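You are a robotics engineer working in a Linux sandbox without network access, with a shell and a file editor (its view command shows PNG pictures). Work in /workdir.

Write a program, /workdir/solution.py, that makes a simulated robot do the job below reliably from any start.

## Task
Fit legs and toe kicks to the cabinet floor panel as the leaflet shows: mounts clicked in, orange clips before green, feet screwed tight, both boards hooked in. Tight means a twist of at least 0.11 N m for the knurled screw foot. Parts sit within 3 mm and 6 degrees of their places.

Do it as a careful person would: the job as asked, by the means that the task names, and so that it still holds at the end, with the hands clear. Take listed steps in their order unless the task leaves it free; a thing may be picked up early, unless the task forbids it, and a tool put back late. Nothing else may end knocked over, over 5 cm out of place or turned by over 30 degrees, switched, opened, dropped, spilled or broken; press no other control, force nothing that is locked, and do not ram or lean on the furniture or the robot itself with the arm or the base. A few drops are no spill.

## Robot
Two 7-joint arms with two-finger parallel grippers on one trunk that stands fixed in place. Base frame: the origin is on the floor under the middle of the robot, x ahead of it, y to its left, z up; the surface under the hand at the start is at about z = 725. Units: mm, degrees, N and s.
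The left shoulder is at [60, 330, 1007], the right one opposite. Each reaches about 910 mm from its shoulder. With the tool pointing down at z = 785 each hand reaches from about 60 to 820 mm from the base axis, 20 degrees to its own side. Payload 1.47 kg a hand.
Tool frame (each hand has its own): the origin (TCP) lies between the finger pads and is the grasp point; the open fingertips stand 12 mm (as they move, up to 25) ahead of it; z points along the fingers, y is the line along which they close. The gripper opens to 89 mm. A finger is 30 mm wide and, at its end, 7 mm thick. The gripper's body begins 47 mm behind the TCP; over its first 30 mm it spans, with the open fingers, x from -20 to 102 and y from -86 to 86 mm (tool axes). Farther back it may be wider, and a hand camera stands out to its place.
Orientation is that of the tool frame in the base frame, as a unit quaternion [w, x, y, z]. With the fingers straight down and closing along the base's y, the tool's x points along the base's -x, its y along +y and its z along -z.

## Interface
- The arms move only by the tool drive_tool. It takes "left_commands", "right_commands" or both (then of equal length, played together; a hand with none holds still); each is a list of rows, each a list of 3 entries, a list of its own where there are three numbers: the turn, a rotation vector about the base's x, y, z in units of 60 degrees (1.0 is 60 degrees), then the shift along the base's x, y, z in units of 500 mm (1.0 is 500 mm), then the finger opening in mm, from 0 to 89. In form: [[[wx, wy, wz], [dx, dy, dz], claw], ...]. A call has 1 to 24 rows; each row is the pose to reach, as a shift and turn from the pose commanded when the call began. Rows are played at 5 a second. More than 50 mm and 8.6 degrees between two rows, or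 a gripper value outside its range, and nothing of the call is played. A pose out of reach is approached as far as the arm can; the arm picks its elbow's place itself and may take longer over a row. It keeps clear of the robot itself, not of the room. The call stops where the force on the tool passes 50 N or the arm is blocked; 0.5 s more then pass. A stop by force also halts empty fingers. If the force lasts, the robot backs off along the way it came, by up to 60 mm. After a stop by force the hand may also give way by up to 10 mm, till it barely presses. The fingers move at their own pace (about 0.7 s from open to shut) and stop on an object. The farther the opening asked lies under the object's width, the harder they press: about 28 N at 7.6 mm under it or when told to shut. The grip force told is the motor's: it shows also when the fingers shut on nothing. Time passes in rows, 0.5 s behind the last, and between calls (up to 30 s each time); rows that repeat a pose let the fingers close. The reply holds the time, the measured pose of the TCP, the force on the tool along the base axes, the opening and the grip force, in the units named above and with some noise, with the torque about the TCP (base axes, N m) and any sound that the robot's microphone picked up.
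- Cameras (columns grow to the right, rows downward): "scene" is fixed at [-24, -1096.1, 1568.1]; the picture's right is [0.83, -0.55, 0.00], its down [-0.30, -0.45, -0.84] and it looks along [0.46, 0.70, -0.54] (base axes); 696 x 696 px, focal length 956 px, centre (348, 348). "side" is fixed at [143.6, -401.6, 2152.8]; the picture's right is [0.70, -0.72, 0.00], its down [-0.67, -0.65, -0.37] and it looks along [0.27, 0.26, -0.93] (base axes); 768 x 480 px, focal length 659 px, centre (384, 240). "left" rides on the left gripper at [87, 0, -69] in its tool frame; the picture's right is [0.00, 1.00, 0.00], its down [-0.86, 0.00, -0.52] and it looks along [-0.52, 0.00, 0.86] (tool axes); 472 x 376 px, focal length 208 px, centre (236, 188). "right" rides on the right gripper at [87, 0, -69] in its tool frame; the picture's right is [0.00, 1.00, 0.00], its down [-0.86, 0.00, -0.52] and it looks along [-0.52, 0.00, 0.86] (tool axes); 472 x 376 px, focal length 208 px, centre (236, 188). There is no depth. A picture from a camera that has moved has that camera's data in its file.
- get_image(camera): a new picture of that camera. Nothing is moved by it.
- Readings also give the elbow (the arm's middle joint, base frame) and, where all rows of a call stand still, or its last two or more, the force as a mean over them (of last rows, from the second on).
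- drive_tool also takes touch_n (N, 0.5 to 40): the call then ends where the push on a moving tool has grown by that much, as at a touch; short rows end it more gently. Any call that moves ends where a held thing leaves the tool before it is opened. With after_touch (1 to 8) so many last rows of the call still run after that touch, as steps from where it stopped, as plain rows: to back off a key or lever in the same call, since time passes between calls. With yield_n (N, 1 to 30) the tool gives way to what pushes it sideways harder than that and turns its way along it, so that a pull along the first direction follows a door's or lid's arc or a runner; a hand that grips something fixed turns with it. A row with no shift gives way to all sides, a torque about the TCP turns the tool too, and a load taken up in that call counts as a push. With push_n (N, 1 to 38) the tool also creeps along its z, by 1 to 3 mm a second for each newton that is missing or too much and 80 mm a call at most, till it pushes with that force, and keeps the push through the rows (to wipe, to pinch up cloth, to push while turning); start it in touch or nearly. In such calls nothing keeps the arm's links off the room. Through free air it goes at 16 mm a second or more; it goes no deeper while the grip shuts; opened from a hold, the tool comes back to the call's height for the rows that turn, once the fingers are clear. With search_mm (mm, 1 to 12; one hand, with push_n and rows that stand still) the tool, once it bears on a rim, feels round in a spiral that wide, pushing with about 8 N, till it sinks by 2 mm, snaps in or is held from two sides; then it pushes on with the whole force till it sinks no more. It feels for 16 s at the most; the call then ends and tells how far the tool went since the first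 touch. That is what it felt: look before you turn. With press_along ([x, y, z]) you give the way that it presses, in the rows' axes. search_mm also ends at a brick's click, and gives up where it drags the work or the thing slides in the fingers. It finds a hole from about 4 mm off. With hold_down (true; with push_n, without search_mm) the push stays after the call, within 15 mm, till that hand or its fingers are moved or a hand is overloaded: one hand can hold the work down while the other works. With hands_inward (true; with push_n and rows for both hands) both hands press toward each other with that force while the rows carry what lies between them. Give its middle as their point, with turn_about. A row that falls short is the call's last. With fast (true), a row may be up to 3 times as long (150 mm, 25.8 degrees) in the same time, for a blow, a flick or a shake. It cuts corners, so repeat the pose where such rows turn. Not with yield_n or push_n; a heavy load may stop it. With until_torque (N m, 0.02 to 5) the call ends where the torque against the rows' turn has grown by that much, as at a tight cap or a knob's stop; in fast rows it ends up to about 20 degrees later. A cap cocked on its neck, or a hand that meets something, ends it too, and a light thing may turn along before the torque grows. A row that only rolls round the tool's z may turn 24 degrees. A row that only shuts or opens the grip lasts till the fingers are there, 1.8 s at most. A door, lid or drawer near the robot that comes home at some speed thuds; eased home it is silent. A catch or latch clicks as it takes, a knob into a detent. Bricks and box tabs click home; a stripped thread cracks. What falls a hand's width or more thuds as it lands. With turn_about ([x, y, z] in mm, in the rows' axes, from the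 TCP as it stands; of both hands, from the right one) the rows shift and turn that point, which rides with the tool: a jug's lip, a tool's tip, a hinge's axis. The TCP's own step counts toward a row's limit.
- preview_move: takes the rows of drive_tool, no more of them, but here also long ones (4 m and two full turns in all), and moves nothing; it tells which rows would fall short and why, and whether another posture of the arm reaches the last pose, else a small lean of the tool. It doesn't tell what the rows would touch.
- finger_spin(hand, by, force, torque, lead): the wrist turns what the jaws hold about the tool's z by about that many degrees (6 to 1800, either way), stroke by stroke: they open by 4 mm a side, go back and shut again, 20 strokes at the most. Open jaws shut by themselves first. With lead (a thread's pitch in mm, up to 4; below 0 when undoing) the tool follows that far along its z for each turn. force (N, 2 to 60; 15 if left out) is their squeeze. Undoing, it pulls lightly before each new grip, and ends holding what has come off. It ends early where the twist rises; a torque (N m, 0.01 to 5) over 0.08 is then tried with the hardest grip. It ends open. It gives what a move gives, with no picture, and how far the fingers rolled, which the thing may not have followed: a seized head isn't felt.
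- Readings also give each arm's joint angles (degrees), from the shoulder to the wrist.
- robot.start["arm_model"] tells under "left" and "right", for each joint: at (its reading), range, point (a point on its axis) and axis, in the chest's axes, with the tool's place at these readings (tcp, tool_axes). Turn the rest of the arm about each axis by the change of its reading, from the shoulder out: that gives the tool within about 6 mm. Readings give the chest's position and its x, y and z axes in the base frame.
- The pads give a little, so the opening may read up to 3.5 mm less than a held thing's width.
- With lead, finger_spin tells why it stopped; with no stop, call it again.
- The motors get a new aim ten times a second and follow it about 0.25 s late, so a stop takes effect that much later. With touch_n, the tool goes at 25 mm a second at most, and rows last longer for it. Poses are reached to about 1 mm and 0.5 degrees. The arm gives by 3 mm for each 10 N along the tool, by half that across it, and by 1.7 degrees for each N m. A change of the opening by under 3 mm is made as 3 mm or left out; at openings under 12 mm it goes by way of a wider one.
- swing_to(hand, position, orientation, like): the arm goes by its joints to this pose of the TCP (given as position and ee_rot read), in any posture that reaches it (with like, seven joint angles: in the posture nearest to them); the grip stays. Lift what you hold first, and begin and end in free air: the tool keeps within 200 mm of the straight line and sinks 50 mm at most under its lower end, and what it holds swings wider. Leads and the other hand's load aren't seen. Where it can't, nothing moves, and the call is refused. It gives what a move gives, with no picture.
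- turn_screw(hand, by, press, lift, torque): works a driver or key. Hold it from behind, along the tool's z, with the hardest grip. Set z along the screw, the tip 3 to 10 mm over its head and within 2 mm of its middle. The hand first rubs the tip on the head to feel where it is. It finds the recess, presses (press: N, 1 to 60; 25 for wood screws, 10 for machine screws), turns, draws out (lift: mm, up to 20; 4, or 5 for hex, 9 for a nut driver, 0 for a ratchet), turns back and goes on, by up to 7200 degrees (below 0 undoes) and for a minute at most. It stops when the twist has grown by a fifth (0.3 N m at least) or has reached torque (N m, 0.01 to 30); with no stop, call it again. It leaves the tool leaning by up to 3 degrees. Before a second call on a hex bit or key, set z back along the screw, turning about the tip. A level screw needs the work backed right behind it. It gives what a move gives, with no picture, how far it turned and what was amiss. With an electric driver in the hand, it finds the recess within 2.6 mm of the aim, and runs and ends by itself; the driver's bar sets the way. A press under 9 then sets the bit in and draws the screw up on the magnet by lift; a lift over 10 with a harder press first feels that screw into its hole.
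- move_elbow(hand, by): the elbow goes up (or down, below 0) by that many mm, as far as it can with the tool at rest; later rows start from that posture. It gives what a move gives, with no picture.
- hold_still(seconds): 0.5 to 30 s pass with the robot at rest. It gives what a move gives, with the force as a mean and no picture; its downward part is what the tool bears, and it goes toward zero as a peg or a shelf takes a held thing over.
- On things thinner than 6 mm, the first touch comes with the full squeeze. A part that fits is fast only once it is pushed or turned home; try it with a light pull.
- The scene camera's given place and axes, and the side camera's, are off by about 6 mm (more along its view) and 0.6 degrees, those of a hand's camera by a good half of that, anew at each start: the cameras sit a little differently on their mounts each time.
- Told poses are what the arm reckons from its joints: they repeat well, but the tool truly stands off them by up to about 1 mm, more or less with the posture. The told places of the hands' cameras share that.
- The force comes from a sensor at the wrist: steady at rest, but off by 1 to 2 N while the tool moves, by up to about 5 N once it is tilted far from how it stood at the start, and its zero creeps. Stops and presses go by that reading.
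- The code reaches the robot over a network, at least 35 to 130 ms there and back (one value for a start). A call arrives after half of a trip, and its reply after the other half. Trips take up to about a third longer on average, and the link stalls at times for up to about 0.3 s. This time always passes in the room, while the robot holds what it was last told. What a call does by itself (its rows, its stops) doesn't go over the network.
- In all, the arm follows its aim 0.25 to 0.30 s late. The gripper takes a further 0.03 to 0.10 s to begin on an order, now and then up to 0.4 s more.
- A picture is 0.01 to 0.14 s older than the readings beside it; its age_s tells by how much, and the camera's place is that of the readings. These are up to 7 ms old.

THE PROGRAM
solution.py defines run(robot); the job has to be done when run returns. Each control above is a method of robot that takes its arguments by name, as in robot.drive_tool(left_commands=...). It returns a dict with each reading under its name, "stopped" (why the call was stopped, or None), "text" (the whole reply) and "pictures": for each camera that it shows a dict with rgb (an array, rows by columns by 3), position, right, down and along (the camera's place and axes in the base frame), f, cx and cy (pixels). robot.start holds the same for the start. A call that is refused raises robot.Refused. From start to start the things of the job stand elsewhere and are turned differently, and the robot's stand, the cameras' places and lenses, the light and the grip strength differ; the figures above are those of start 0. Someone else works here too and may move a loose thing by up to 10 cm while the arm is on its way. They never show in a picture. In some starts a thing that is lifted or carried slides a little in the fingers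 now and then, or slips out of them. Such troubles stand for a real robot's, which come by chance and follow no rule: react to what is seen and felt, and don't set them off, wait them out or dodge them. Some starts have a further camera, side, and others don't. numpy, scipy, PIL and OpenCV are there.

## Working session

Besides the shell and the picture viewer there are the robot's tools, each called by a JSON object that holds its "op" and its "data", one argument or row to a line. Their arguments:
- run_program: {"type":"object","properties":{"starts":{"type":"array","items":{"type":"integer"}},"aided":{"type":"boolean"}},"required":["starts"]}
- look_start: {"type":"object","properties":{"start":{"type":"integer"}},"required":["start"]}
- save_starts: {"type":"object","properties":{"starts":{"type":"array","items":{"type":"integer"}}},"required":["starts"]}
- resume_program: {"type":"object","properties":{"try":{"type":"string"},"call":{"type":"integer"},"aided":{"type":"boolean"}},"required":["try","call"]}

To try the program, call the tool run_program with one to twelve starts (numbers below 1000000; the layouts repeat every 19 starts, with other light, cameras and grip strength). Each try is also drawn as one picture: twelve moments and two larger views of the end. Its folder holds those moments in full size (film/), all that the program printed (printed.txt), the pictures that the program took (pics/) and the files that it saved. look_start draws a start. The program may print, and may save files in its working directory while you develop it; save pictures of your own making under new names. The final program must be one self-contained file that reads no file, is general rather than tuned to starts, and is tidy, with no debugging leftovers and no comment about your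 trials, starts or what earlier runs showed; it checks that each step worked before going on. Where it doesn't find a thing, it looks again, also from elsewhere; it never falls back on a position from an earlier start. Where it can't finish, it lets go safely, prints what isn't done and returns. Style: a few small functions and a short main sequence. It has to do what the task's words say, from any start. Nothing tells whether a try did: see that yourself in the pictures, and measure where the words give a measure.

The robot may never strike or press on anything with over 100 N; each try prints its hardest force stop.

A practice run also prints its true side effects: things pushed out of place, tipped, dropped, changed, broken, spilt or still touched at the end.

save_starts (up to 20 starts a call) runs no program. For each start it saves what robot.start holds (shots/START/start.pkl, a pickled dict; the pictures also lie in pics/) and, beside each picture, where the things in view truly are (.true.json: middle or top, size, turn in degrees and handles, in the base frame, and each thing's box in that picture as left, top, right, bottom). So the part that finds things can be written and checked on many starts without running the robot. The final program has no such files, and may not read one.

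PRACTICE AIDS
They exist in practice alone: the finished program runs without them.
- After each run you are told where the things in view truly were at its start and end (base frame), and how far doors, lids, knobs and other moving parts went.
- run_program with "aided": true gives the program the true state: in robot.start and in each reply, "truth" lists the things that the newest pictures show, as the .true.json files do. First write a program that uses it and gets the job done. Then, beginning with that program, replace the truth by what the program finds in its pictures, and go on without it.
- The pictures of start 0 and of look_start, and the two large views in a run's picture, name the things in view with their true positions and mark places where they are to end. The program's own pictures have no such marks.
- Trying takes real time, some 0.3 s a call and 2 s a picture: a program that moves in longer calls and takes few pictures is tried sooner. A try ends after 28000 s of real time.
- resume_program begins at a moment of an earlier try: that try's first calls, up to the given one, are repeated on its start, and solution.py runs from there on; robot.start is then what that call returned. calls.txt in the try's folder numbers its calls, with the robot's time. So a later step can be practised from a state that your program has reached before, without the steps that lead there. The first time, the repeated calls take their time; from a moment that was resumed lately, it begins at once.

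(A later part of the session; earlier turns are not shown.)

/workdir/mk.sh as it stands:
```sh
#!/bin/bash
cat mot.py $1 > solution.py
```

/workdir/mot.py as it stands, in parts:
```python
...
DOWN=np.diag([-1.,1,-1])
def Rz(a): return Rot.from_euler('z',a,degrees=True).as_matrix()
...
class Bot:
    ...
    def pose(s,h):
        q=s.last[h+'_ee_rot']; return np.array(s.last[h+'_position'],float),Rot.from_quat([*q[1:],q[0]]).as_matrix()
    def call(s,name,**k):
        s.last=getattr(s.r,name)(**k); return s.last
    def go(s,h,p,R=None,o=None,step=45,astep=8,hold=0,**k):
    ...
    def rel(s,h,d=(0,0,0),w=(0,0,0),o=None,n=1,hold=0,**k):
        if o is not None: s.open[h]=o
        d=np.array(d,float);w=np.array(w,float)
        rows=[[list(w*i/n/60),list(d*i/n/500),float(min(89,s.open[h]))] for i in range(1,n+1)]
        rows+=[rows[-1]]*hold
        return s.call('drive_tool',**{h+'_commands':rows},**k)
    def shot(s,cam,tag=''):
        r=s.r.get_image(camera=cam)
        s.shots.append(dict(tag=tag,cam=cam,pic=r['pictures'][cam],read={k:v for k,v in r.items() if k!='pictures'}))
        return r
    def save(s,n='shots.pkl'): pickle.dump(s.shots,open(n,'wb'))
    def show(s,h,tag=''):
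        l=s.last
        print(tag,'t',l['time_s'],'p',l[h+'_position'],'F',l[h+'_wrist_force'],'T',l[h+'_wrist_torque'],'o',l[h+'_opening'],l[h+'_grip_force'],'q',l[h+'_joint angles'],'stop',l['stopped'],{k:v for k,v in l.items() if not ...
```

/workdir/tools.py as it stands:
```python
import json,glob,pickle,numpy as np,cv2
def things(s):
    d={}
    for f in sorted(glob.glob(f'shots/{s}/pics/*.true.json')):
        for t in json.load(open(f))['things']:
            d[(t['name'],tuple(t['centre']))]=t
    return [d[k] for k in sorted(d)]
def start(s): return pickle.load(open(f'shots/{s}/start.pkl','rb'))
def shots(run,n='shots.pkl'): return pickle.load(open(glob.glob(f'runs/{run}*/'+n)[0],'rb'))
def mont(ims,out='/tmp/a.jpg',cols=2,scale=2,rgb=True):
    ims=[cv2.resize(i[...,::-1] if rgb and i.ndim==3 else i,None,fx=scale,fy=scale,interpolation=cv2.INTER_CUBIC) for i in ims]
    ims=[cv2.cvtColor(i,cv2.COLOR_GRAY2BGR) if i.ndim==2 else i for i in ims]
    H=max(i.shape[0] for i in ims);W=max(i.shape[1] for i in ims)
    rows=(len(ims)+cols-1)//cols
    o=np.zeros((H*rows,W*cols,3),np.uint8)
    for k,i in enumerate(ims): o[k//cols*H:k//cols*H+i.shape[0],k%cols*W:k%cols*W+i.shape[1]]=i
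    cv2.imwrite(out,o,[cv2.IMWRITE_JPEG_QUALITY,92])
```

{"op": "run_program", "data": {
  "starts": [0]
}}

```text
start 0: the program ran to its end; ended at 156 s after 86 calls; force stops 0; side effects: none; picture: runs/005_start0/film.png
truly, at the start (base frame, mm): square cabinet leg middle [727.0, 229.0, 772.0], turned 150.0 degrees; square cabinet leg middle [503.0, 386.0, 772.0], turned -172.0 degrees; square cabinet leg middle [711.0, 158.0, 772.0], turned 152.0 degrees; square cabinet leg middle [565.0, 416.0, 772.0], turned 135.0 degrees; orange kick clip middle [440.0, -322.0, 732.0], turned -39.0 degrees; orange kick clip middle [762.0, -151.0, 732.0], turned 0.0 degrees; green kick clip middle [662.0, -525.0, 732.0], turned -114.0 degrees; green kick clip middle [825.0, -358.0, 732.0], turned -117.0 degrees; long toe kick middle [582.0, 324.0, 779.0], turned 179.0 degrees; short toe kick middle [639.0, -416.0, 779.0], turned -1.0 degrees; black leg mount middle [468.0, 143.0, 740.0], turned -180.0 degrees; knurled screw foot middle [434.0, -451.0, 743.0], turned -24.0 degrees; black leg mount middle [443.0, 253.0, 740.0], turned 177.0 degrees; knurled screw foot middle [560.0, -500.0, 743.0], turned 175.0 degrees; black leg mount middle [539.0, 151.0, 740.0], turned -90.0 degrees; knurled screw foot middle [665.0, -268.0, 743.0], turned -106.0 degrees
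truly, at the end (base frame, mm): square cabinet leg middle [727.0, 229.0, 772.0], turned 150.0 degrees; square cabinet leg middle [503.0, 386.0, 772.0], turned -172.0 degrees; square cabinet leg middle [522.0, 48.0, 794.0], turned 179.0 degrees; square cabinet leg middle [565.0, 416.0, 772.0], turned 135.0 degrees; orange kick clip middle [507.0, 43.0, 823.0], turned -82.0 degrees; orange kick clip middle [762.0, -151.0, 732.0], turned 0.0 degrees; green kick clip middle [662.0, -525.0, 732.0], turned -114.0 degrees; green kick clip middle [825.0, -358.0, 732.0], turned -117.0 degrees; long toe kick middle [582.0, 324.0, 779.0], turned 179.0 degrees; short toe kick middle [639.0, -416.0, 779.0], turned -1.0 degrees; black leg mount middle [522.0, 48.0, 753.0], turned 179.0 degrees; knurled screw foot middle [483.0, -4.0, 761.0], turned 175.0 degrees; black leg mount middle [443.0, 253.0, 740.0], turned 177.0 degrees; knurled screw foot middle [560.0, -500.0, 743.0], turned 175.0 degrees; black leg mount middle [539.0, 151.0, 740.0], turned -90.0 degrees; knurled screw foot middle [665.0, -268.0, 743.0], turned -106.0 degrees
[445.9, -313.1, 899.4] F [0.0, 0.2, 0.2] T [-0.03, 0.0, -0.01] o 39.9 28.0 q [19.4, -11.2, -16.5, 140.3, -4.1, 50.5, -45.2] stop None {}
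touch t 96.5 p [518.0, 39.6, 867.6] F [0.1, 0.3, 1.0] T [-0.03, 0.01, -0.01] o 39.9 27.4 q [40.8, 28.4, -2.4, 95.2, 1.6, 56.6, 38.0] stop stopped in row 3 (right hand): the force on the tool changed by as much as was asked; the commanded pose now lies on the row's line, as far along as the tool got {'stopped in row 3 (right hand)': "the force on the tool changed by as much as was asked; the commanded pose now lies on the row's line, as far along as the tool got"}
search t 106.8 p [522.9, 41.5, 849.2] F [0.0, 0.3, 1.1] T [-0.04, 0.03, 0.0] o 39.9 27.8 q [40.2, 30.9, -1.9, 94.4, 1.7, 55.2, 37.9] stop stopped in row 6 (right hand): it sank and bears again, or is held from two sides; the commanded pose is now the measured one {'the right tool went since the first touch': [3.8, 0.9, -18.2], 'heard': 'pop', 'stopped in row 6 (right hand)': 'it sank and bears again, or is held from two sides; the commanded pose is now the measured one'}
grip t 117.8 p [432.4, -451.6, 768.8] F [-0.1, 0.2, 0.3] T [-0.02, -0.02, 0.01] o 49.0 28.1 q [8.0, 9.4, -24.9, 145.4, 8.7, 26.1, -114.3] stop None {}
lifted t 120.8 p [431.9, -451.0, 900.1] F [-0.1, 0.3, -0.1] T [-0.04, -0.01, 0.01] o 49.0 28.1 q [8.3, -11.1, -25.8, 139.4, -6.2, 50.6, -103.2] stop None {}
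touch t 127.8 p [517.3, 39.7, 885.1] F [-0.2, 0.2, 0.7] T [-0.02, -0.02, 0.0] o 49.0 27.9 q [38.5, 26.9, 0.6, 94.7, -0.4, 58.4, -50.8] stop stopped in row 6 (right hand): the force on the tool changed by as much as was asked; the commanded pose now lies on the row's line, as far along as the tool got {'stopped in row 6 (right hand)': "the force on the tool changed by as much as was asked; the commanded pose now lies on the row's line, as far along as the tool got"}
spin t 149.8 p [516.5, 39.0, 881.3] F [-0.4, 0.2, 0.4] T [-0.03, -0.05, 0.01] o 0.0 14.5 q [40.8, 27.1, -2.2, 95.0, 1.0, 58.0, 3.9] stop the grip shut on nothing {'heard': 'thud', 'fingers rolled': 240.0, 'strokes': 2}
spin t 151.9 p [516.4, 39.0, 881.3] F [-0.4, 0.2, 0.4] T [-0.02, -0.05, 0.01] o 0.0 14.3 q [40.8, 27.1, -2.2, 95.0, 1.0, 58.0, 3.9] stop the jaws are shut, and hold nothing {'fingers rolled': 0.0, 'strokes': 0}
spin t 154.2 p [516.4, 39.0, 881.3] F [-0.4, 0.3, 0.5] T [-0.05, -0.06, 0.01] o 0.0 14.8 q [40.8, 27.1, -2.2, 95.0, 1.0, 58.0, 3.9] stop the jaws are shut, and hold nothing {'fingers rolled': 0.0, 'strokes': 0}
```

```bash
cd /workdir; sed -i "s/,'stop',l\['stopped'\],{k:v for k,v in l.items() if not k.startswith(('left','right','chest'))/,'stop',(l['stopped'] or '')[:90],{k:v for k,v in l.items() if not k.startswith(('left','right','chest','stopped'))/" mot.py; head -22 runs/005_start0/printed.txt | sed "s/q \[[^]]*\]//; s/'stopped in row[^}]*//; s/the commanded pose now.*got//" | cut -c1-330; python3 -c "
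from tools import *
S=shots('005')
print([s['tag'] for s in S])
mont([s['pic']['rgb'] for s in S[:16]],cols=4,scale=1)"
```

```text
grip t 7.8 p [466.7, 141.8, 757.2] F [-0.1, -0.2, 0.2] T [0.0, -0.03, -0.01] o 39.9 27.5  stop None {}
lifted t 10.8 p [466.6, 142.8, 899.7] F [0.0, -0.1, -0.5] T [0.01, 0.0, 0.0] o 39.9 28.0  stop None {}
touch t 19.2 p [518.4, 39.4, 770.1] F [0.0, 0.2, 0.6] T [-0.02, 0.0, 0.01] o 39.9 28.0  stop stopped in row 16 (left hand): the force on the tool changed by as much as was asked;  {}
push t 20.6 p [518.4, 39.4, 770.0] F [-0.6, 0.4, 2.6] T [-0.02, -0.02, 0.0] o 39.9 27.9  stop None {}
push t 22.0 p [518.5, 39.3, 770.0] F [-2.6, 1.3, 6.7] T [0.03, 0.02, 0.05] o 39.9 28.2  stop None {}
push t 23.4 p [518.4, 39.4, 769.9] F [-1.8, 0.9, 7.7] T [0.03, 0.03, 0.03] o 39.9 28.0  stop None {}
push t 24.8 p [518.5, 39.3, 769.9] F [-3.7, 2.0, 11.7] T [0.05, 0.07, 0.07] o 39.9 28.3  stop None {}
push t 26.2 p [518.5, 39.3, 769.8] F [-4.6, 2.3, 13.7] T [0.07, 0.07, 0.08] o 39.9 27.8  stop None {}
push t 27.6 p [518.6, 39.2, 769.8] F [-6.5, 3.3, 17.8] T [0.11, 0.12, 0.08] o 39.9 28.2  stop None {}
relax t 29.1 p [517.9, 39.9, 770.1] F [0.8, -0.2, 0.4] T [-0.02, -0.04, 0.01] o 39.9 28.3  stop None {}
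pull t 32.1 p [518.2, 38.2, 777.2] F [-0.2, 0.1, -0.3] T [-0.02, -0.04, 0.0] o 39.9 27.8  stop None {}
grip t 40.2 p [709.2, 157.6, 793.1] F [-0.1, 0.1, 0.3] T [-0.03, -0.02, -0.01] o 30.0 27.9  stop None {}
lifted t 43.5 p [708.5, 157.5, 897.9] F [-0.3, -0.1, -0.8] T [0.01, -0.05, 0.01] o 30.0 27.6  stop None {}
touch t 51.5 p [518.4, 39.4, 814.7] F [0.0, 0.0, 0.4] T [0.02, -0.03, 0.0] o 30.0 28.4  stop stopped in row 17 (left hand): the force on the tool changed by as much as was asked;  {}
search t 68.7 p [519.0, 40.3, 814.2] F [-6.1, -5.0, 9.3] T [-0.3, 0.31, -0.2] o 30.0 27.8  stop None {'the left tool went since the first touch': [0.3, 1.0, -0.3]}
push t 70.6 p [519.9, 39.8, 809.9] F [-13.6, -2.2, 27.4] T [-0.06, 0.48, -0.18] o 30.0 27.9  stop None {'heard': 'snap'}
relax t 72.1 p [520.8, 43.4, 810.1] F [-0.6, -3.8, 0.0] T [-0.23, 0.01, -0.08] o 30.0 27.6  stop None {}
pull t 74.1 p [521.3, 47.3, 813.2] F [-0.9, 1.6, -0.1] T [0.05, 0.04, -0.11] o 30.0 27.8  stop stopped in row 7 (left hand): the force on the tool changed by as much as was asked;  {}
grip t 87.9 p [445.6, -313.5, 751.6] F [0.0, 0.2, 0.4] T [-0.03, 0.0, 0.0] o 39.9 27.8  stop None {}
lifted t 90.9 p [445.9, -313.1, 899.4] F [0.0, 0.2, 0.2] T [-0.03, 0.0, -0.01] o 39.9 28.0  stop None {}
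touch t 96.5 p [518.0, 39.6, 867.6] F [0.1, 0.3, 1.0] T [-0.03, 0.01, -0.01] o 39.9 27.4  stop stopped in row 3 (right hand): the force on the tool changed by as much as was asked;  {}
search t 106.8 p [522.9, 41.5, 849.2] F [0.0, 0.3, 1.1] T [-0.04, 0.03, 0.0] o 39.9 27.8  stop stopped in row 6 (right hand): it sank and bears again, or is held from two sides; the commanded pose is now the measured one {'the right tool went since the first touch': [3.8, 0.9, -18.2], 'heard': 'pop', }
['held', 'pre', 'in', 'done', 'held', 'pre', 'in', 'done', 'held', 'pre', 'touch', 'in', 'done', 'held', 'pre', 'touch', 'spin', 'spin', 'spin', 'done']
```

View /tmp/a.jpg

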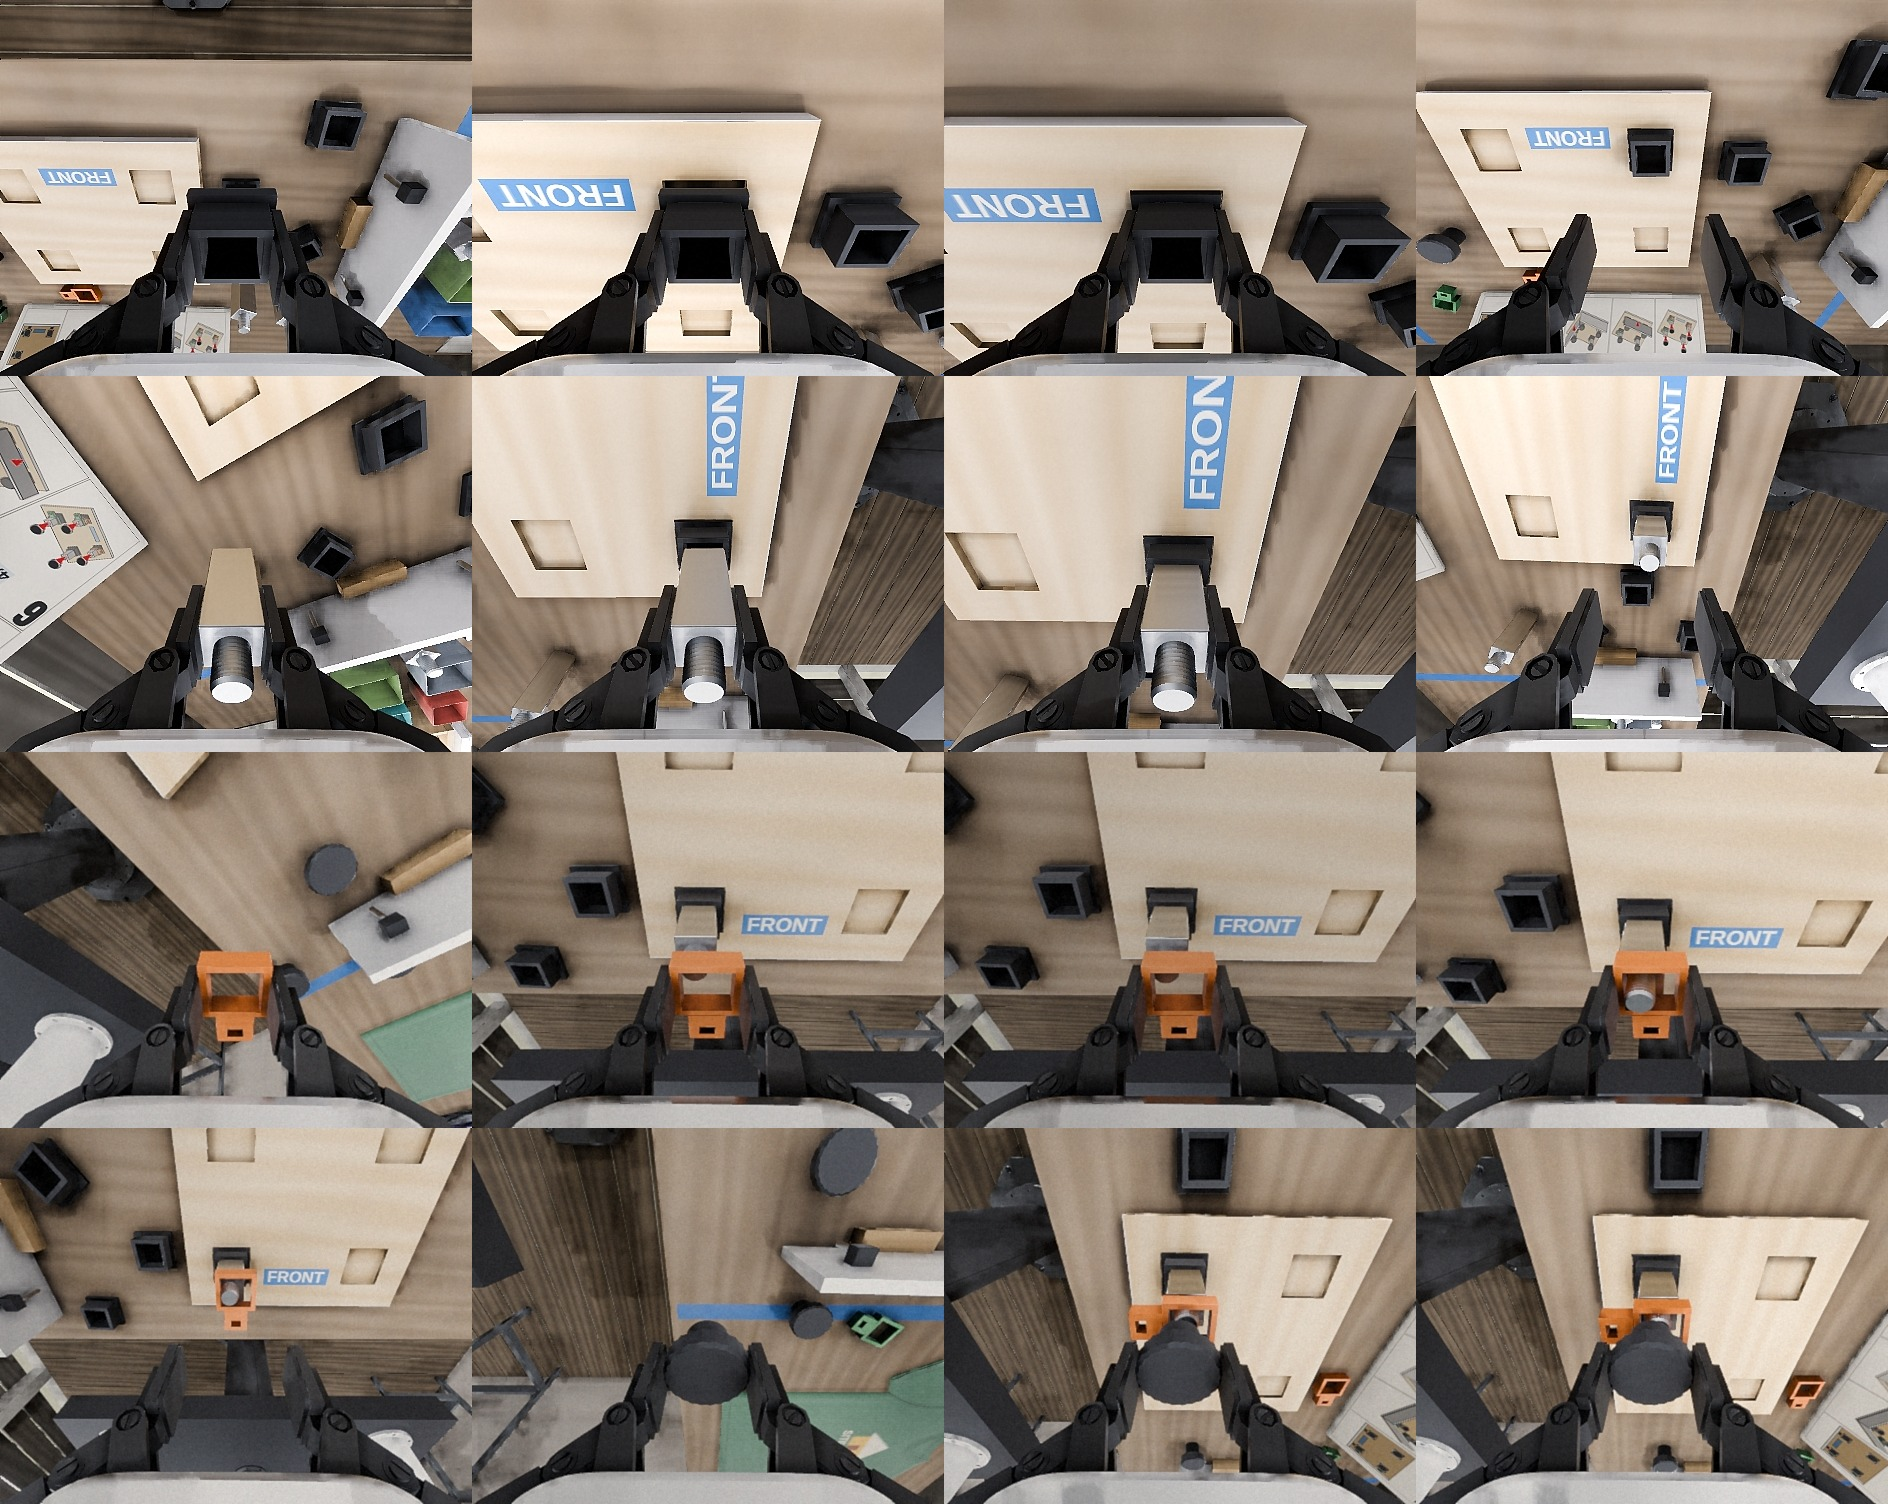

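```bash
cd /workdir; head -14 runs/005_start0/calls.txt; cat > e5.py <<'E'
def run(robot):
    b=Bot(robot)
    h='left';b.open[h]=0
    def T():
        r=b.shot(h); print([(t['name'],t['centre'],t['foot_top_z'],t['tilt']) for t in r['truth'] if abs(t['centre'][1]-40)<30])
    b.show(h,'start');T()
    for f in(10,18,22,26,30,34,38):
        b.rel(h,hold=7,push_n=f,yield_n=2);b.show(h,f'push{f}')
        if b.last.get('heard'): T()
    T()
    b.rel(h,o=56);b.show(h,'open')
    b.rel(h,(0,0,30),n=2);b.show(h,'up');T()
    b.save()
E
./mk.sh e5.py
```

```text
1 1.8 s drive_tool
2 3.4 s drive_tool
3 5.4 s drive_tool
4 6.4 s drive_tool
5 7.8 s drive_tool
6 9.2 s drive_tool
7 10.8 s hold_still
8 10.9 s get_image
9 12.9 s drive_tool
10 14.3 s drive_tool
11 15.3 s drive_tool
12 15.4 s get_image
13 19.2 s drive_tool
14 20.6 s drive_tool
```

{"op": "resume_program", "data": {
  "try": "005_start0",
  "call": 13,
  "aided": true
}}

```text
start 0: the program ran to its end; ended at 39 s after 13 calls; force stops 0; side effects: none; picture: runs/006_start0/film.png
truly, at the start (base frame, mm): square cabinet leg middle [727.0, 229.0, 772.0], turned 150.0 degrees; square cabinet leg middle [503.0, 386.0, 772.0], turned -172.0 degrees; square cabinet leg middle [711.0, 158.0, 772.0], turned 152.0 degrees; square cabinet leg middle [565.0, 416.0, 772.0], turned 135.0 degrees; orange kick clip middle [440.0, -322.0, 732.0], turned -39.0 degrees; orange kick clip middle [762.0, -151.0, 732.0], turned 0.0 degrees; green kick clip middle [662.0, -525.0, 732.0], turned -114.0 degrees; green kick clip middle [825.0, -358.0, 732.0], turned -117.0 degrees; long toe kick middle [582.0, 324.0, 779.0], turned 179.0 degrees; short toe kick middle [639.0, -416.0, 779.0], turned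 -1.0 degrees; black leg mount middle [468.0, 143.0, 740.0], turned -180.0 degrees; knurled screw foot middle [434.0, -451.0, 743.0], turned -24.0 degrees; black leg mount middle [443.0, 253.0, 740.0], turned 177.0 degrees; knurled screw foot middle [560.0, -500.0, 743.0], turned 175.0 degrees; black leg mount middle [539.0, 151.0, 740.0], turned -90.0 degrees; knurled screw foot middle [665.0, -268.0, 743.0], turned -106.0 degrees
truly, at the end (base frame, mm): square cabinet leg middle [727.0, 229.0, 772.0], turned 150.0 degrees; square cabinet leg middle [503.0, 386.0, 772.0], turned -172.0 degrees; square cabinet leg middle [711.0, 158.0, 772.0], turned 152.0 degrees; square cabinet leg middle [565.0, 416.0, 772.0], turned 135.0 degrees; orange kick clip middle [440.0, -322.0, 732.0], turned -39.0 degrees; orange kick clip middle [762.0, -151.0, 732.0], turned 0.0 degrees; green kick clip middle [662.0, -525.0, 732.0], turned -114.0 degrees; green kick clip middle [825.0, -358.0, 732.0], turned -117.0 degrees; long toe kick middle [582.0, 324.0, 779.0], turned 179.0 degrees; short toe kick middle [639.0, -416.0, 779.0], turned -1.0 degrees; black leg mount middle [519.0, 41.0, 752.0], turned 180.0 degrees; knurled screw foot middle [434.0, -451.0, 743.0], turned -24.0 degrees; black leg mount middle [443.0, 253.0, 740.0], turned 177.0 degrees; knurled screw foot middle [560.0, -500.0, 743.0], turned 175.0 degrees; black leg mount middle [539.0, 151.0, 740.0], turned -90.0 degrees; knurled screw foot middle [665.0, -268.0, 743.0], turned -106.0 degrees
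start t 19.2 p [518.5, 39.0, 770.1] F [0.0, 0.2, 0.6] T [-0.02, 0.0, 0.01] o 39.9 28.3 q [60.3, 34.1, -30.1, 110.3, 24.8, 42.1, -164.5] stop stopped in row 16 (left hand): the force on the tool changed by as much as was asked; the  {}
[('black leg mount', [520.0, 40.0, 753.0], [738.0, 768.0], 0)]
push10 t 21.5 p [518.5, 39.0, 769.9] F [-2.0, 0.9, 10.0] T [0.05, 0.06, 0.03] o 39.9 27.8 q [60.2, 34.0, -29.9, 110.5, 24.8, 41.7, -164.5] stop  {}
push18 t 23.7 p [518.3, 39.1, 769.6] F [-0.3, 0.9, 16.8] T [0.04, 0.01, 0.0] o 39.9 28.0 q [60.2, 33.7, -29.7, 111.1, 24.9, 40.7, -164.5] stop  {}
push22 t 25.9 p [517.8, 39.5, 768.9] F [-1.6, 1.7, 21.9] T [0.04, 0.05, -0.02] o 39.9 28.0 q [60.0, 34.0, -29.6, 110.7, 24.6, 41.3, -164.3] stop  {'heard': 'snap'}
[('black leg mount', [520.0, 40.0, 752.0], [737.0, 767.0], 0)]
push26 t 28.2 p [517.9, 39.5, 768.9] F [0.2, 0.7, 25.1] T [0.1, 0.06, -0.01] o 39.9 28.0 q [59.9, 34.0, -29.5, 110.7, 24.6, 41.3, -164.3] stop  {}
push30 t 30.4 p [518.0, 39.5, 768.7] F [-2.0, 0.5, 31.0] T [0.09, 0.16, -0.01] o 39.9 27.5 q [59.5, 34.1, -29.2, 110.4, 24.6, 41.6, -164.4] stop  {}
push34 t 32.6 p [518.0, 39.4, 768.6] F [-2.8, 1.7, 35.6] T [0.18, 0.27, -0.03] o 39.9 28.0 q [59.5, 34.1, -29.3, 110.3, 24.5, 41.7, -164.3] stop  {}
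push38 t 34.8 p [517.9, 39.4, 768.5] F [1.7, -0.1, 35.5] T [0.18, 0.13, -0.03] o 39.9 28.4 q [59.5, 34.0, -29.1, 110.6, 24.4, 41.3, -164.2] stop  {}
[('black leg mount', [520.0, 40.0, 752.0], [737.0, 767.0], 0)]
open t 36.7 p [517.5, 39.7, 768.5] F [-0.1, 0.1, 0.1] T [-0.01, -0.02, 0.0] o 55.9 0.0 q [59.2, 33.7, -28.7, 110.7, 23.8, 41.3, -163.7] stop  {}
up t 38.5 p [508.5, 44.5, 772.6] F [-0.2, 0.3, 0.1] T [-0.05, -0.03, 0.0] o 55.9 0.1 q [59.6, 32.2, -29.0, 112.1, 22.4, 42.4, -162.8] stop  {}
[('black leg mount', [519.0, 41.0, 752.0], [737.0, 767.0], 0)]
```

```bash
cd /workdir; cat > e5.py <<'E'
def run(robot):
    b=Bot(robot)
    h='left';b.open[h]=0
    P=np.array([517.9,39.5])
    def T():
        r=b.shot(h); print([(t['name'],t['centre'],t['foot_top_z'],t['tilt'],t['yaw']) for t in r['truth'] if abs(t['centre'][1]-40)<30])
    def grab(h,xy,z,R,o):
        b.go(h,[*xy,900],R,o=o,hold=1); b.go(h,[*xy,z+15],R);b.go(h,[*xy,z],R,hold=1); b.rel(h,o=0); b.show(h,'grip')
        b.rel(h,(0,0,900-z),n=4); b.call('hold_still',seconds=1); b.show(h,'lifted')
    b.rel(h,hold=11,push_n=26,yield_n=2);b.show(h,f'push');print(b.last['text'])
    b.call('hold_still',seconds=1);b.show(h,'still')
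    b.rel(h,hold=11,push_n=1,yield_n=1);b.show(h,f'relax')
    b.call('hold_still',seconds=1);b.show(h,'still')
    b.rel(h,o=56);b.show(h,'open')
    b.rel(h,(0,0,10),n=2);b.show(h,'up10');b.rel(h,(0,0,110),n=3);T()
    grab(h,[709.4,156.7],795,Rz(62.5)@DOWN,55)
    b.go(h,[*P,900],Rz(90)@DOWN);b.go(h,[*P,845],Rz(90)@DOWN,hold=1);b.go(h,[*P,845],Rz(90)@DOWN,hold=1);b.show(h,'pre')
    b.rel(h,(0,0,-40),n=20,touch_n=4);b.show(h,'touch');T()
    for f in(6,10,14,18,22,26):
        b.rel(h,hold=7,push_n=f,yield_n=2);b.show(h,f'push{f}')
        if b.last.get('heard'): T();break
    b.rel(h,o=55);b.show(h,'open');print(b.last['text'])
    p,R=b.pose(h)
    b.call('swing_to',hand=h,position=list(p+[0,0,5]),orientation=b.last[h+'_ee_rot'],like=b.last[h+'_joint angles']);b.show(h,'swing');print(b.last['text'])
    b.rel(h,(0,0,100),n=4);b.show(h,'up');T()
    b.go(h,[450,300,1000],DOWN)
    h='right'
    grab(h,[446.3,-313.5],752,Rz(-129)@DOWN,60)
    b.go(h,[*P,900],Rz(-180)@DOWN);b.go(h,[*P,875],Rz(-180)@DOWN,hold=1);b.go(h,[*P,875],Rz(-180)@DOWN,hold=1);b.show(h,'pre');T()
    b.rel(h,(0,0,-90),n=24,touch_n=3);b.show(h,'touch');T()
    for f in(6,10,14):
        b.rel(h,hold=7,push_n=f,yield_n=2);b.show(h,f'push{f}')
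        if b.last.get('heard'): T();break
    b.rel(h,hold=11,push_n=1,yield_n=1);b.show(h,f'relax')
    b.rel(h,o=60);b.rel(h,(0,0,100),n=4);T()
    b.go(h,[450,-300,900],Rz(-90)@DOWN)
    grab(h,[432.4,-451.4],769,Rz(-90)@DOWN,66)
    b.go(h,[*P,920],Rz(-90)@DOWN);b.go(h,[*P,890],Rz(-90)@DOWN,hold=1);b.go(h,[*P,890],Rz(-90)@DOWN,hold=1);b.show(h,'pre');T()
    b.rel(h,(0,0,-30),n=20,touch_n=3);b.show(h,'touch');T()
    b.save()
E
./mk.sh e5.py
```

```text
(no output)
```

{"op": "resume_program", "data": {
  "try": "005_start0",
  "call": 13,
  "aided": true
}}

```text
start 0: the program ran to its end; ended at 119 s after 62 calls; force stops 0; side effects: plinth foot0 is still touched; picture: runs/007_start0/film.png
truly, at the start (base frame, mm): square cabinet leg middle [727.0, 229.0, 772.0], turned 150.0 degrees; square cabinet leg middle [503.0, 386.0, 772.0], turned -172.0 degrees; square cabinet leg middle [711.0, 158.0, 772.0], turned 152.0 degrees; square cabinet leg middle [565.0, 416.0, 772.0], turned 135.0 degrees; orange kick clip middle [440.0, -322.0, 732.0], turned -39.0 degrees; orange kick clip middle [762.0, -151.0, 732.0], turned 0.0 degrees; green kick clip middle [662.0, -525.0, 732.0], turned -114.0 degrees; green kick clip middle [825.0, -358.0, 732.0], turned -117.0 degrees; long toe kick middle [582.0, 324.0, 779.0], turned 179.0 degrees; short toe kick middle [639.0, -416.0, 779.0], turned -1.0 degrees; black leg mount middle [468.0, 143.0, 740.0], turned -180.0 degrees; knurled screw foot middle [434.0, -451.0, 743.0], turned -24.0 degrees; black leg mount middle [443.0, 253.0, 740.0], turned 177.0 degrees; knurled screw foot middle [560.0, -500.0, 743.0], turned 175.0 degrees; black leg mount middle [539.0, 151.0, 740.0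], turned -90.0 degrees; knurled screw foot middle [665.0, -268.0, 743.0], turned -106.0 degrees
truly, at the end (base frame, mm): square cabinet leg middle [727.0, 229.0, 772.0], turned 150.0 degrees; square cabinet leg middle [503.0, 386.0, 772.0], turned -172.0 degrees; square cabinet leg middle [517.0, 41.0, 793.0], turned -180.0 degrees; square cabinet leg middle [565.0, 416.0, 772.0], turned 135.0 degrees; orange kick clip middle [507.0, 39.0, 827.0], turned -90.0 degrees; orange kick clip middle [762.0, -151.0, 732.0], turned 0.0 degrees; green kick clip middle [662.0, -525.0, 732.0], turned -114.0 degrees; green kick clip middle [825.0, -358.0, 732.0], turned -117.0 degrees; long toe kick middle [582.0, 324.0, 779.0], turned 179.0 degrees; short toe kick middle [639.0, -416.0, 779.0], turned -1.0 degrees; black leg mount middle [517.0, 41.0, 752.0], turned -180.0 degrees; knurled screw foot middle [518.0, 41.0, 853.0], turned -24.0 degrees; black leg mount middle [443.0, 253.0, 740.0], turned 177.0 degrees; knurled screw foot middle [560.0, -500.0, 743.0], turned 175.0 degrees; black leg mount middle [539.0, 151.0, 740.0], turned -90.0 degrees; knurled screw foot middle [665.0, -268.0, 743.0], turned -106.0 degrees
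, [737.0, 767.0], 0, -180.0)]
touch t 87.2 p [518.5, 40.1, 848.3] F [0.0, 0.1, 0.8] T [-0.02, 0.02, 0.0] o 39.9 27.1 q [41.1, 30.0, -2.6, 96.1, 1.5, 54.1, 38.2] stop stopped in row 9 (right hand): the force on the tool changed by as much as was asked; the  {}
[('square cabinet leg', [517.0, 41.0, 793.0], [745.0, 840.0], 0, -180.0), ('orange kick clip', [507.0, 40.0, 827.0], [819.0, 836.0], 2, -90.0), ('black leg mount', [517.0, 41.0, 752.0], [737.0, 767.0], 0, -180.0)]
push6 t 89.5 p [518.9, 40.4, 848.1] F [-0.6, -0.3, 6.1] T [-0.02, 0.15, 0.0] o 39.9 27.5 q [41.0, 30.0, -2.5, 96.2, 1.6, 53.9, 38.1] stop  {}
push10 t 91.7 p [519.1, 40.7, 848.1] F [-1.1, -0.3, 10.0] T [-0.08, 0.19, 0.01] o 39.9 27.3 q [40.9, 30.0, -2.4, 96.2, 1.6, 53.8, 38.0] stop  {}
push14 t 93.9 p [519.2, 41.0, 848.0] F [-1.4, -0.3, 13.9] T [-0.09, 0.26, 0.01] o 39.9 27.4 q [40.9, 30.0, -2.4, 96.3, 1.6, 53.6, 38.0] stop  {}
relax t 96.9 p [517.3, 39.2, 848.7] F [0.0, 0.3, 0.5] T [-0.06, 0.01, 0.0] o 39.9 27.1 q [41.4, 28.5, -2.7, 98.9, 0.8, 51.1, 38.5] stop  {}
[('square cabinet leg', [517.0, 41.0, 793.0], [745.0, 840.0], 0, -180.0), ('orange kick clip', [507.0, 39.0, 827.0], [820.0, 834.0], 0, -90.0), ('black leg mount', [517.0, 41.0, 752.0], [737.0, 767.0], 0, -180.0)]
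grip t 108.0 p [432.5, -451.5, 769.6] F [0.0, 0.2, 0.4] T [0.0, 0.02, 0.0] o 49.0 27.8 q [9.5, 9.3, -26.3, 145.5, 9.8, 26.2, -115.2] stop  {}
lifted t 111.1 p [432.2, -450.9, 900.1] F [0.1, 0.4, -0.2] T [-0.06, 0.01, 0.0] o 49.0 27.5 q [13.1, -11.7, -30.6, 139.5, -7.4, 50.6, -102.1] stop  {}
pre t 116.1 p [518.2, 40.0, 890.2] F [0.0, 0.3, -0.1] T [-0.04, 0.01, 0.0] o 49.0 27.8 q [40.6, 26.9, -2.0, 93.7, 0.8, 59.6, -51.4] stop  {}
[('square cabinet leg', [517.0, 41.0, 793.0], [745.0, 840.0], 0, -180.0), ('orange kick clip', [507.0, 39.0, 827.0], [820.0, 834.0], 0, -90.0), ('black leg mount', [517.0, 41.0, 752.0], [737.0, 767.0], 0, -180.0), ('knurled screw foot', [518.0, 41.0, 864.0], [845.0, 883.0], 1, -24.0)]
touch t 119.0 p [517.8, 40.3, 878.8] F [-0.3, 0.5, 0.9] T [-0.01, -0.02, 0.0] o 49.0 27.3 q [40.5, 27.6, -1.8, 94.6, 0.7, 57.9, -51.3] stop stopped in row 11 (right hand): the force on the tool changed by as much as was asked; the {}
[('square cabinet leg', [517.0, 41.0, 793.0], [745.0, 840.0], 0, -180.0), ('orange kick clip', [507.0, 39.0, 827.0], [820.0, 834.0], 0, -90.0), ('black leg mount', [517.0, 41.0, 752.0], [737.0, 767.0], 0, -180.0), ('knurled screw foot', [518.0, 41.0, 853.0], [834.0, 871.0], 1, -24.0)]
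```

```bash
cd /workdir; grep -v "^left_\|^right_\|^chest\|^time_s" runs/007*/printed.txt | sed "s/q \[[^]]*\]//" | cut -c1-260 | head -44
```

```text
push t 22.2 p [518.3, 39.2, 768.7] F [-0.2, 0.8, 25.6] T [0.01, 0.03, -0.04] o 39.9 28.2  stop  {'heard': 'snap'}
left joints allow a turn about the tool's z of: [60.0, -360.0]
heard: snap
still t 23.7 p [518.3, 39.2, 768.7] F [-0.1, 0.8, 25.7] T [0.0, 0.07, -0.03] o 39.9 27.5  stop  {}
relax t 26.7 p [515.1, 40.8, 768.7] F [0.4, 0.0, 0.4] T [-0.04, -0.01, 0.0] o 39.9 27.6  stop  {}
still t 28.3 p [515.1, 40.8, 768.7] F [0.3, 0.2, 0.2] T [-0.04, 0.03, 0.01] o 39.9 28.3  stop  {}
open t 29.3 p [515.1, 40.8, 768.7] F [0.1, 0.0, 0.2] T [0.0, 0.01, 0.0] o 55.9 0.1  stop  {}
up10 t 31.1 p [515.1, 40.8, 778.2] F [-0.1, 0.0, -0.1] T [-0.01, -0.02, 0.0] o 55.9 0.1  stop  {}
[('black leg mount', [517.0, 41.0, 752.0], [737.0, 767.0], 0, -180.0)]
grip t 39.1 p [709.3, 156.4, 795.2] F [-0.5, 0.0, 0.1] T [0.01, 0.0, 0.0] o 30.0 27.9  stop  {}
lifted t 42.1 p [709.2, 156.7, 899.9] F [-0.1, 0.2, -0.9] T [-0.04, -0.01, 0.0] o 30.0 28.0  stop  {}
pre t 46.0 p [518.2, 38.8, 845.0] F [-0.1, 0.2, -0.9] T [-0.04, -0.02, 0.0] o 30.0 27.8  stop  {}
touch t 47.8 p [518.0, 39.1, 837.5] F [0.1, 0.1, 0.0] T [-0.01, -0.05, 0.01] o 30.0 28.3  stop stopped in row 6 (left hand): the force on the tool changed by as much as was asked; the c {}
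[('square cabinet leg', [519.0, 41.0, 815.0], [767.0, 862.0], 0, 180.0), ('black leg mount', [517.0, 41.0, 752.0], [737.0, 767.0], 0, -180.0)]
push6 t 50.0 p [518.3, 39.0, 837.5] F [-2.0, 1.0, 5.8] T [0.05, 0.04, 0.02] o 30.0 27.8  stop  {}
push10 t 52.2 p [518.4, 38.9, 837.4] F [-2.0, 0.9, 8.7] T [0.07, 0.0, 0.02] o 30.0 27.9  stop  {}
push14 t 54.5 p [518.4, 39.0, 837.3] F [-1.1, 1.1, 12.9] T [0.14, -0.13, 0.02] o 30.0 28.0  stop  {}
push18 t 56.7 p [518.4, 38.8, 837.1] F [-2.0, 1.1, 17.8] T [0.19, -0.16, 0.02] o 30.0 27.5  stop  {}
push22 t 58.9 p [518.5, 38.8, 837.0] F [-1.8, 1.0, 20.7] T [0.18, -0.16, -0.03] o 30.0 27.7  stop  {}
push26 t 61.1 p [518.6, 38.8, 836.7] F [-2.3, 1.4, 25.4] T [0.12, -0.19, -0.05] o 30.0 28.4  stop  {}
open t 62.9 p [518.3, 38.7, 836.8] F [-0.3, 0.1, 0.0] T [-0.01, -0.01, 0.0] o 55.1 0.3  stop  {}
left joints allow a turn about the tool's z of: [110.0, -270.0]
swing t 64.6 p [518.5, 38.0, 841.6] F [-0.6, -0.1, 0.2] T [-0.01, -0.01, 0.0] o 55.1 0.2  stop  {}
up t 66.0 p [518.2, 38.9, 941.6] F [-0.3, -0.1, -0.3] T [-0.01, -0.04, 0.01] o 55.1 0.0  stop  {}
[('square cabinet leg', [517.0, 41.0, 793.0], [745.0, 840.0], 0, -180.0), ('black leg mount', [517.0, 41.0, 752.0], [737.0, 767.0], 0, -180.0)]
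grip t 77.0 p [445.4, -313.5, 751.6] F [0.0, 0.3, 0.4] T [-0.04, 0.01, 0.0] o 40.3 28.3  stop  {}
lifted t 80.0 p [445.5, -313.4, 899.4] F [-0.1, 0.3, 0.1] T [-0.04, -0.01, 0.0] o 40.3 27.5  stop  {}
pre t 84.5 p [518.3, 40.2, 875.5] F [0.0, 0.3, 0.1] T [-0.05, 0.0, 0.0] o 39.9 27.7  stop  {}
[('square cabinet leg', [517.0, 41.0, 793.0], [745.0, 840.0], 0, -180.0), ('orange kick clip', [508.0, 40.0, 856.0], [848.0, 863.0], 0, -90.0), ('black leg mount', [517.0, 41.0, 752.0], [737.0, 767.0], 0, -180.0)]
touch t 87.2 p [518.5, 40.1, 848.3] F [0.0, 0.1, 0.8] T [-0.02, 0.02, 0.0] o 39.9 27.1  stop stopped in row 9 (right hand): the force on the tool changed by as much as was asked; the  {}
[('square cabinet leg', [517.0, 41.0, 793.0], [745.0, 840.0], 0, -180.0), ('orange kick clip', [507.0, 40.0, 827.0], [819.0, 836.0], 2, -90.0), ('black leg mount', [517.0, 41.0, 752.0], [737.0, 767.0], 0, -180.0)]
push6 t 89.5 p [518.9, 40.4, 848.1] F [-0.6, -0.3, 6.1] T [-0.02, 0.15, 0.0] o 39.9 27.5  stop  {}
push10 t 91.7 p [519.1, 40.7, 848.1] F [-1.1, -0.3, 10.0] T [-0.08, 0.19, 0.01] o 39.9 27.3  stop  {}
push14 t 93.9 p [519.2, 41.0, 848.0] F [-1.4, -0.3, 13.9] T [-0.09, 0.26, 0.01] o 39.9 27.4  stop  {}
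relax t 96.9 p [517.3, 39.2, 848.7] F [0.0, 0.3, 0.5] T [-0.06, 0.01, 0.0] o 39.9 27.1  stop  {}
[('square cabinet leg', [517.0, 41.0, 793.0], [745.0, 840.0], 0, -180.0), ('orange kick clip', [507.0, 39.0, 827.0], [820.0, 834.0], 0, -90.0), ('black leg mount', [517.0, 41.0, 752.0], [737.0, 767.0], 0, -180.0)]
grip t 108.0 p [432.5, -451.5, 769.6] F [0.0, 0.2, 0.4] T [0.0, 0.02, 0.0] o 49.0 27.8  stop  {}
lifted t 111.1 p [432.2, -450.9, 900.1] F [0.1, 0.4, -0.2] T [-0.06, 0.01, 0.0] o 49.0 27.5  stop  {}
pre t 116.1 p [518.2, 40.0, 890.2] F [0.0, 0.3, -0.1] T [-0.04, 0.01, 0.0] o 49.0 27.8  stop  {}
[('square cabinet leg', [517.0, 41.0, 793.0], [745.0, 840.0], 0, -180.0), ('orange kick clip', [507.0, 39.0, 827.0], [820.0, 834.0], 0, -90.0), ('black leg mount', [517.0, 41.0, 752.0], [737.0, 767.0], 0, -180.0), ('knurled screw foot', [518.0, 41.0, 864.0], [
touch t 119.0 p [517.8, 40.3, 878.8] F [-0.3, 0.5, 0.9] T [-0.01, -0.02, 0.0] o 49.0 27.3  stop stopped in row 11 (right hand): the force on the tool changed by as much as was asked; the {}
[('square cabinet leg', [517.0, 41.0, 793.0], [745.0, 840.0], 0, -180.0), ('orange kick clip', [507.0, 39.0, 827.0], [820.0, 834.0], 0, -90.0), ('black leg mount', [517.0, 41.0, 752.0], [737.0, 767.0], 0, -180.0), ('knurled screw foot', [518.0, 41.0, 853.0], [
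```

```bash
cd /workdir; sed -n 40,52p runs/007_start0/calls.txt; cat > e5.py <<'E'
def run(robot):
    b=Bot(robot)
    P=np.array([515.2,40.5])
    def T():
        r=b.shot(h); print([(t['name'][-4:],t['centre'],t['foot_top_z'],t['tilt'],t['yaw']) for t in r['truth'] if abs(t['centre'][1]-40)<30])
    def grab(h,xy,z,R,o):
        b.go(h,[*xy,900],R,o=o,hold=1); b.go(h,[*xy,z+15],R);b.go(h,[*xy,z],R,hold=1); b.rel(h,o=0); b.show(h,'grip')
        b.rel(h,(0,0,900-z),n=4)
    def reset(dz):
        p,R=b.pose(h)
        b.call('swing_to',hand=h,position=list(p+[0,0,dz]),orientation=b.last[h+'_ee_rot'],like=b.last[h+'_joint angles']);b.show(h,'swing')
    b.go('left',[450,300,1000],DOWN)
    h='right'
    grab(h,[446.3,-313.5],752,Rz(-129)@DOWN,60)
    P1=P+[0.7,0]
    b.go(h,[*P1,900],Rz(-180)@DOWN);b.go(h,[*P1,875],Rz(-180)@DOWN,hold=1);b.go(h,[*P1,875],Rz(-180)@DOWN,hold=1);b.show(h,'pre');T()
    b.rel(h,(0,0,-90),n=24,touch_n=3);b.show(h,'touch');T()
    if b.pose(h)[0][2]>830:
        b.rel(h,hold=7,push_n=8,search_mm=3);b.show(h,'search');T()
        b.rel(h,(0,0,-60),n=24,touch_n=3);b.show(h,'touch');T()
    for f in(6,12,20):
        b.rel(h,hold=7,push_n=f,yield_n=2);b.show(h,f'push{f}')
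        if b.last.get('heard'): T();break
    b.rel(h,o=60);reset(5);b.rel(h,(0,0,100),n=4);T()
    b.go(h,[450,-300,900],Rz(-90)@DOWN)
    grab(h,[432.4,-451.4],769,Rz(-90)@DOWN,66)
    b.go(h,[*P,920],Rz(-90)@DOWN);b.go(h,[*P,890],Rz(-90)@DOWN,hold=1);b.go(h,[*P,890],Rz(-90)@DOWN,hold=1);b.show(h,'pre');T()
    b.rel(h,(0,0,-30),n=20,touch_n=3);b.show(h,'touch');T()
    for i in range(6):
        b.call('finger_spin',hand=h,by=360,torque=0.16,lead=2.);b.show(h,'spin');T()
        if b.last['stopped']: print(b.last['text']);break
    b.save()
E
./mk.sh e5.py
```

```text
40 64.6 s swing_to
41 66.0 s drive_tool
42 66.1 s get_image
43 69.1 s drive_tool
44 73.3 s drive_tool
45 74.5 s drive_tool
46 75.5 s drive_tool
47 77.0 s drive_tool
48 78.5 s drive_tool
49 80.0 s hold_still
50 82.5 s drive_tool
51 83.5 s drive_tool
52 84.5 s drive_tool
```

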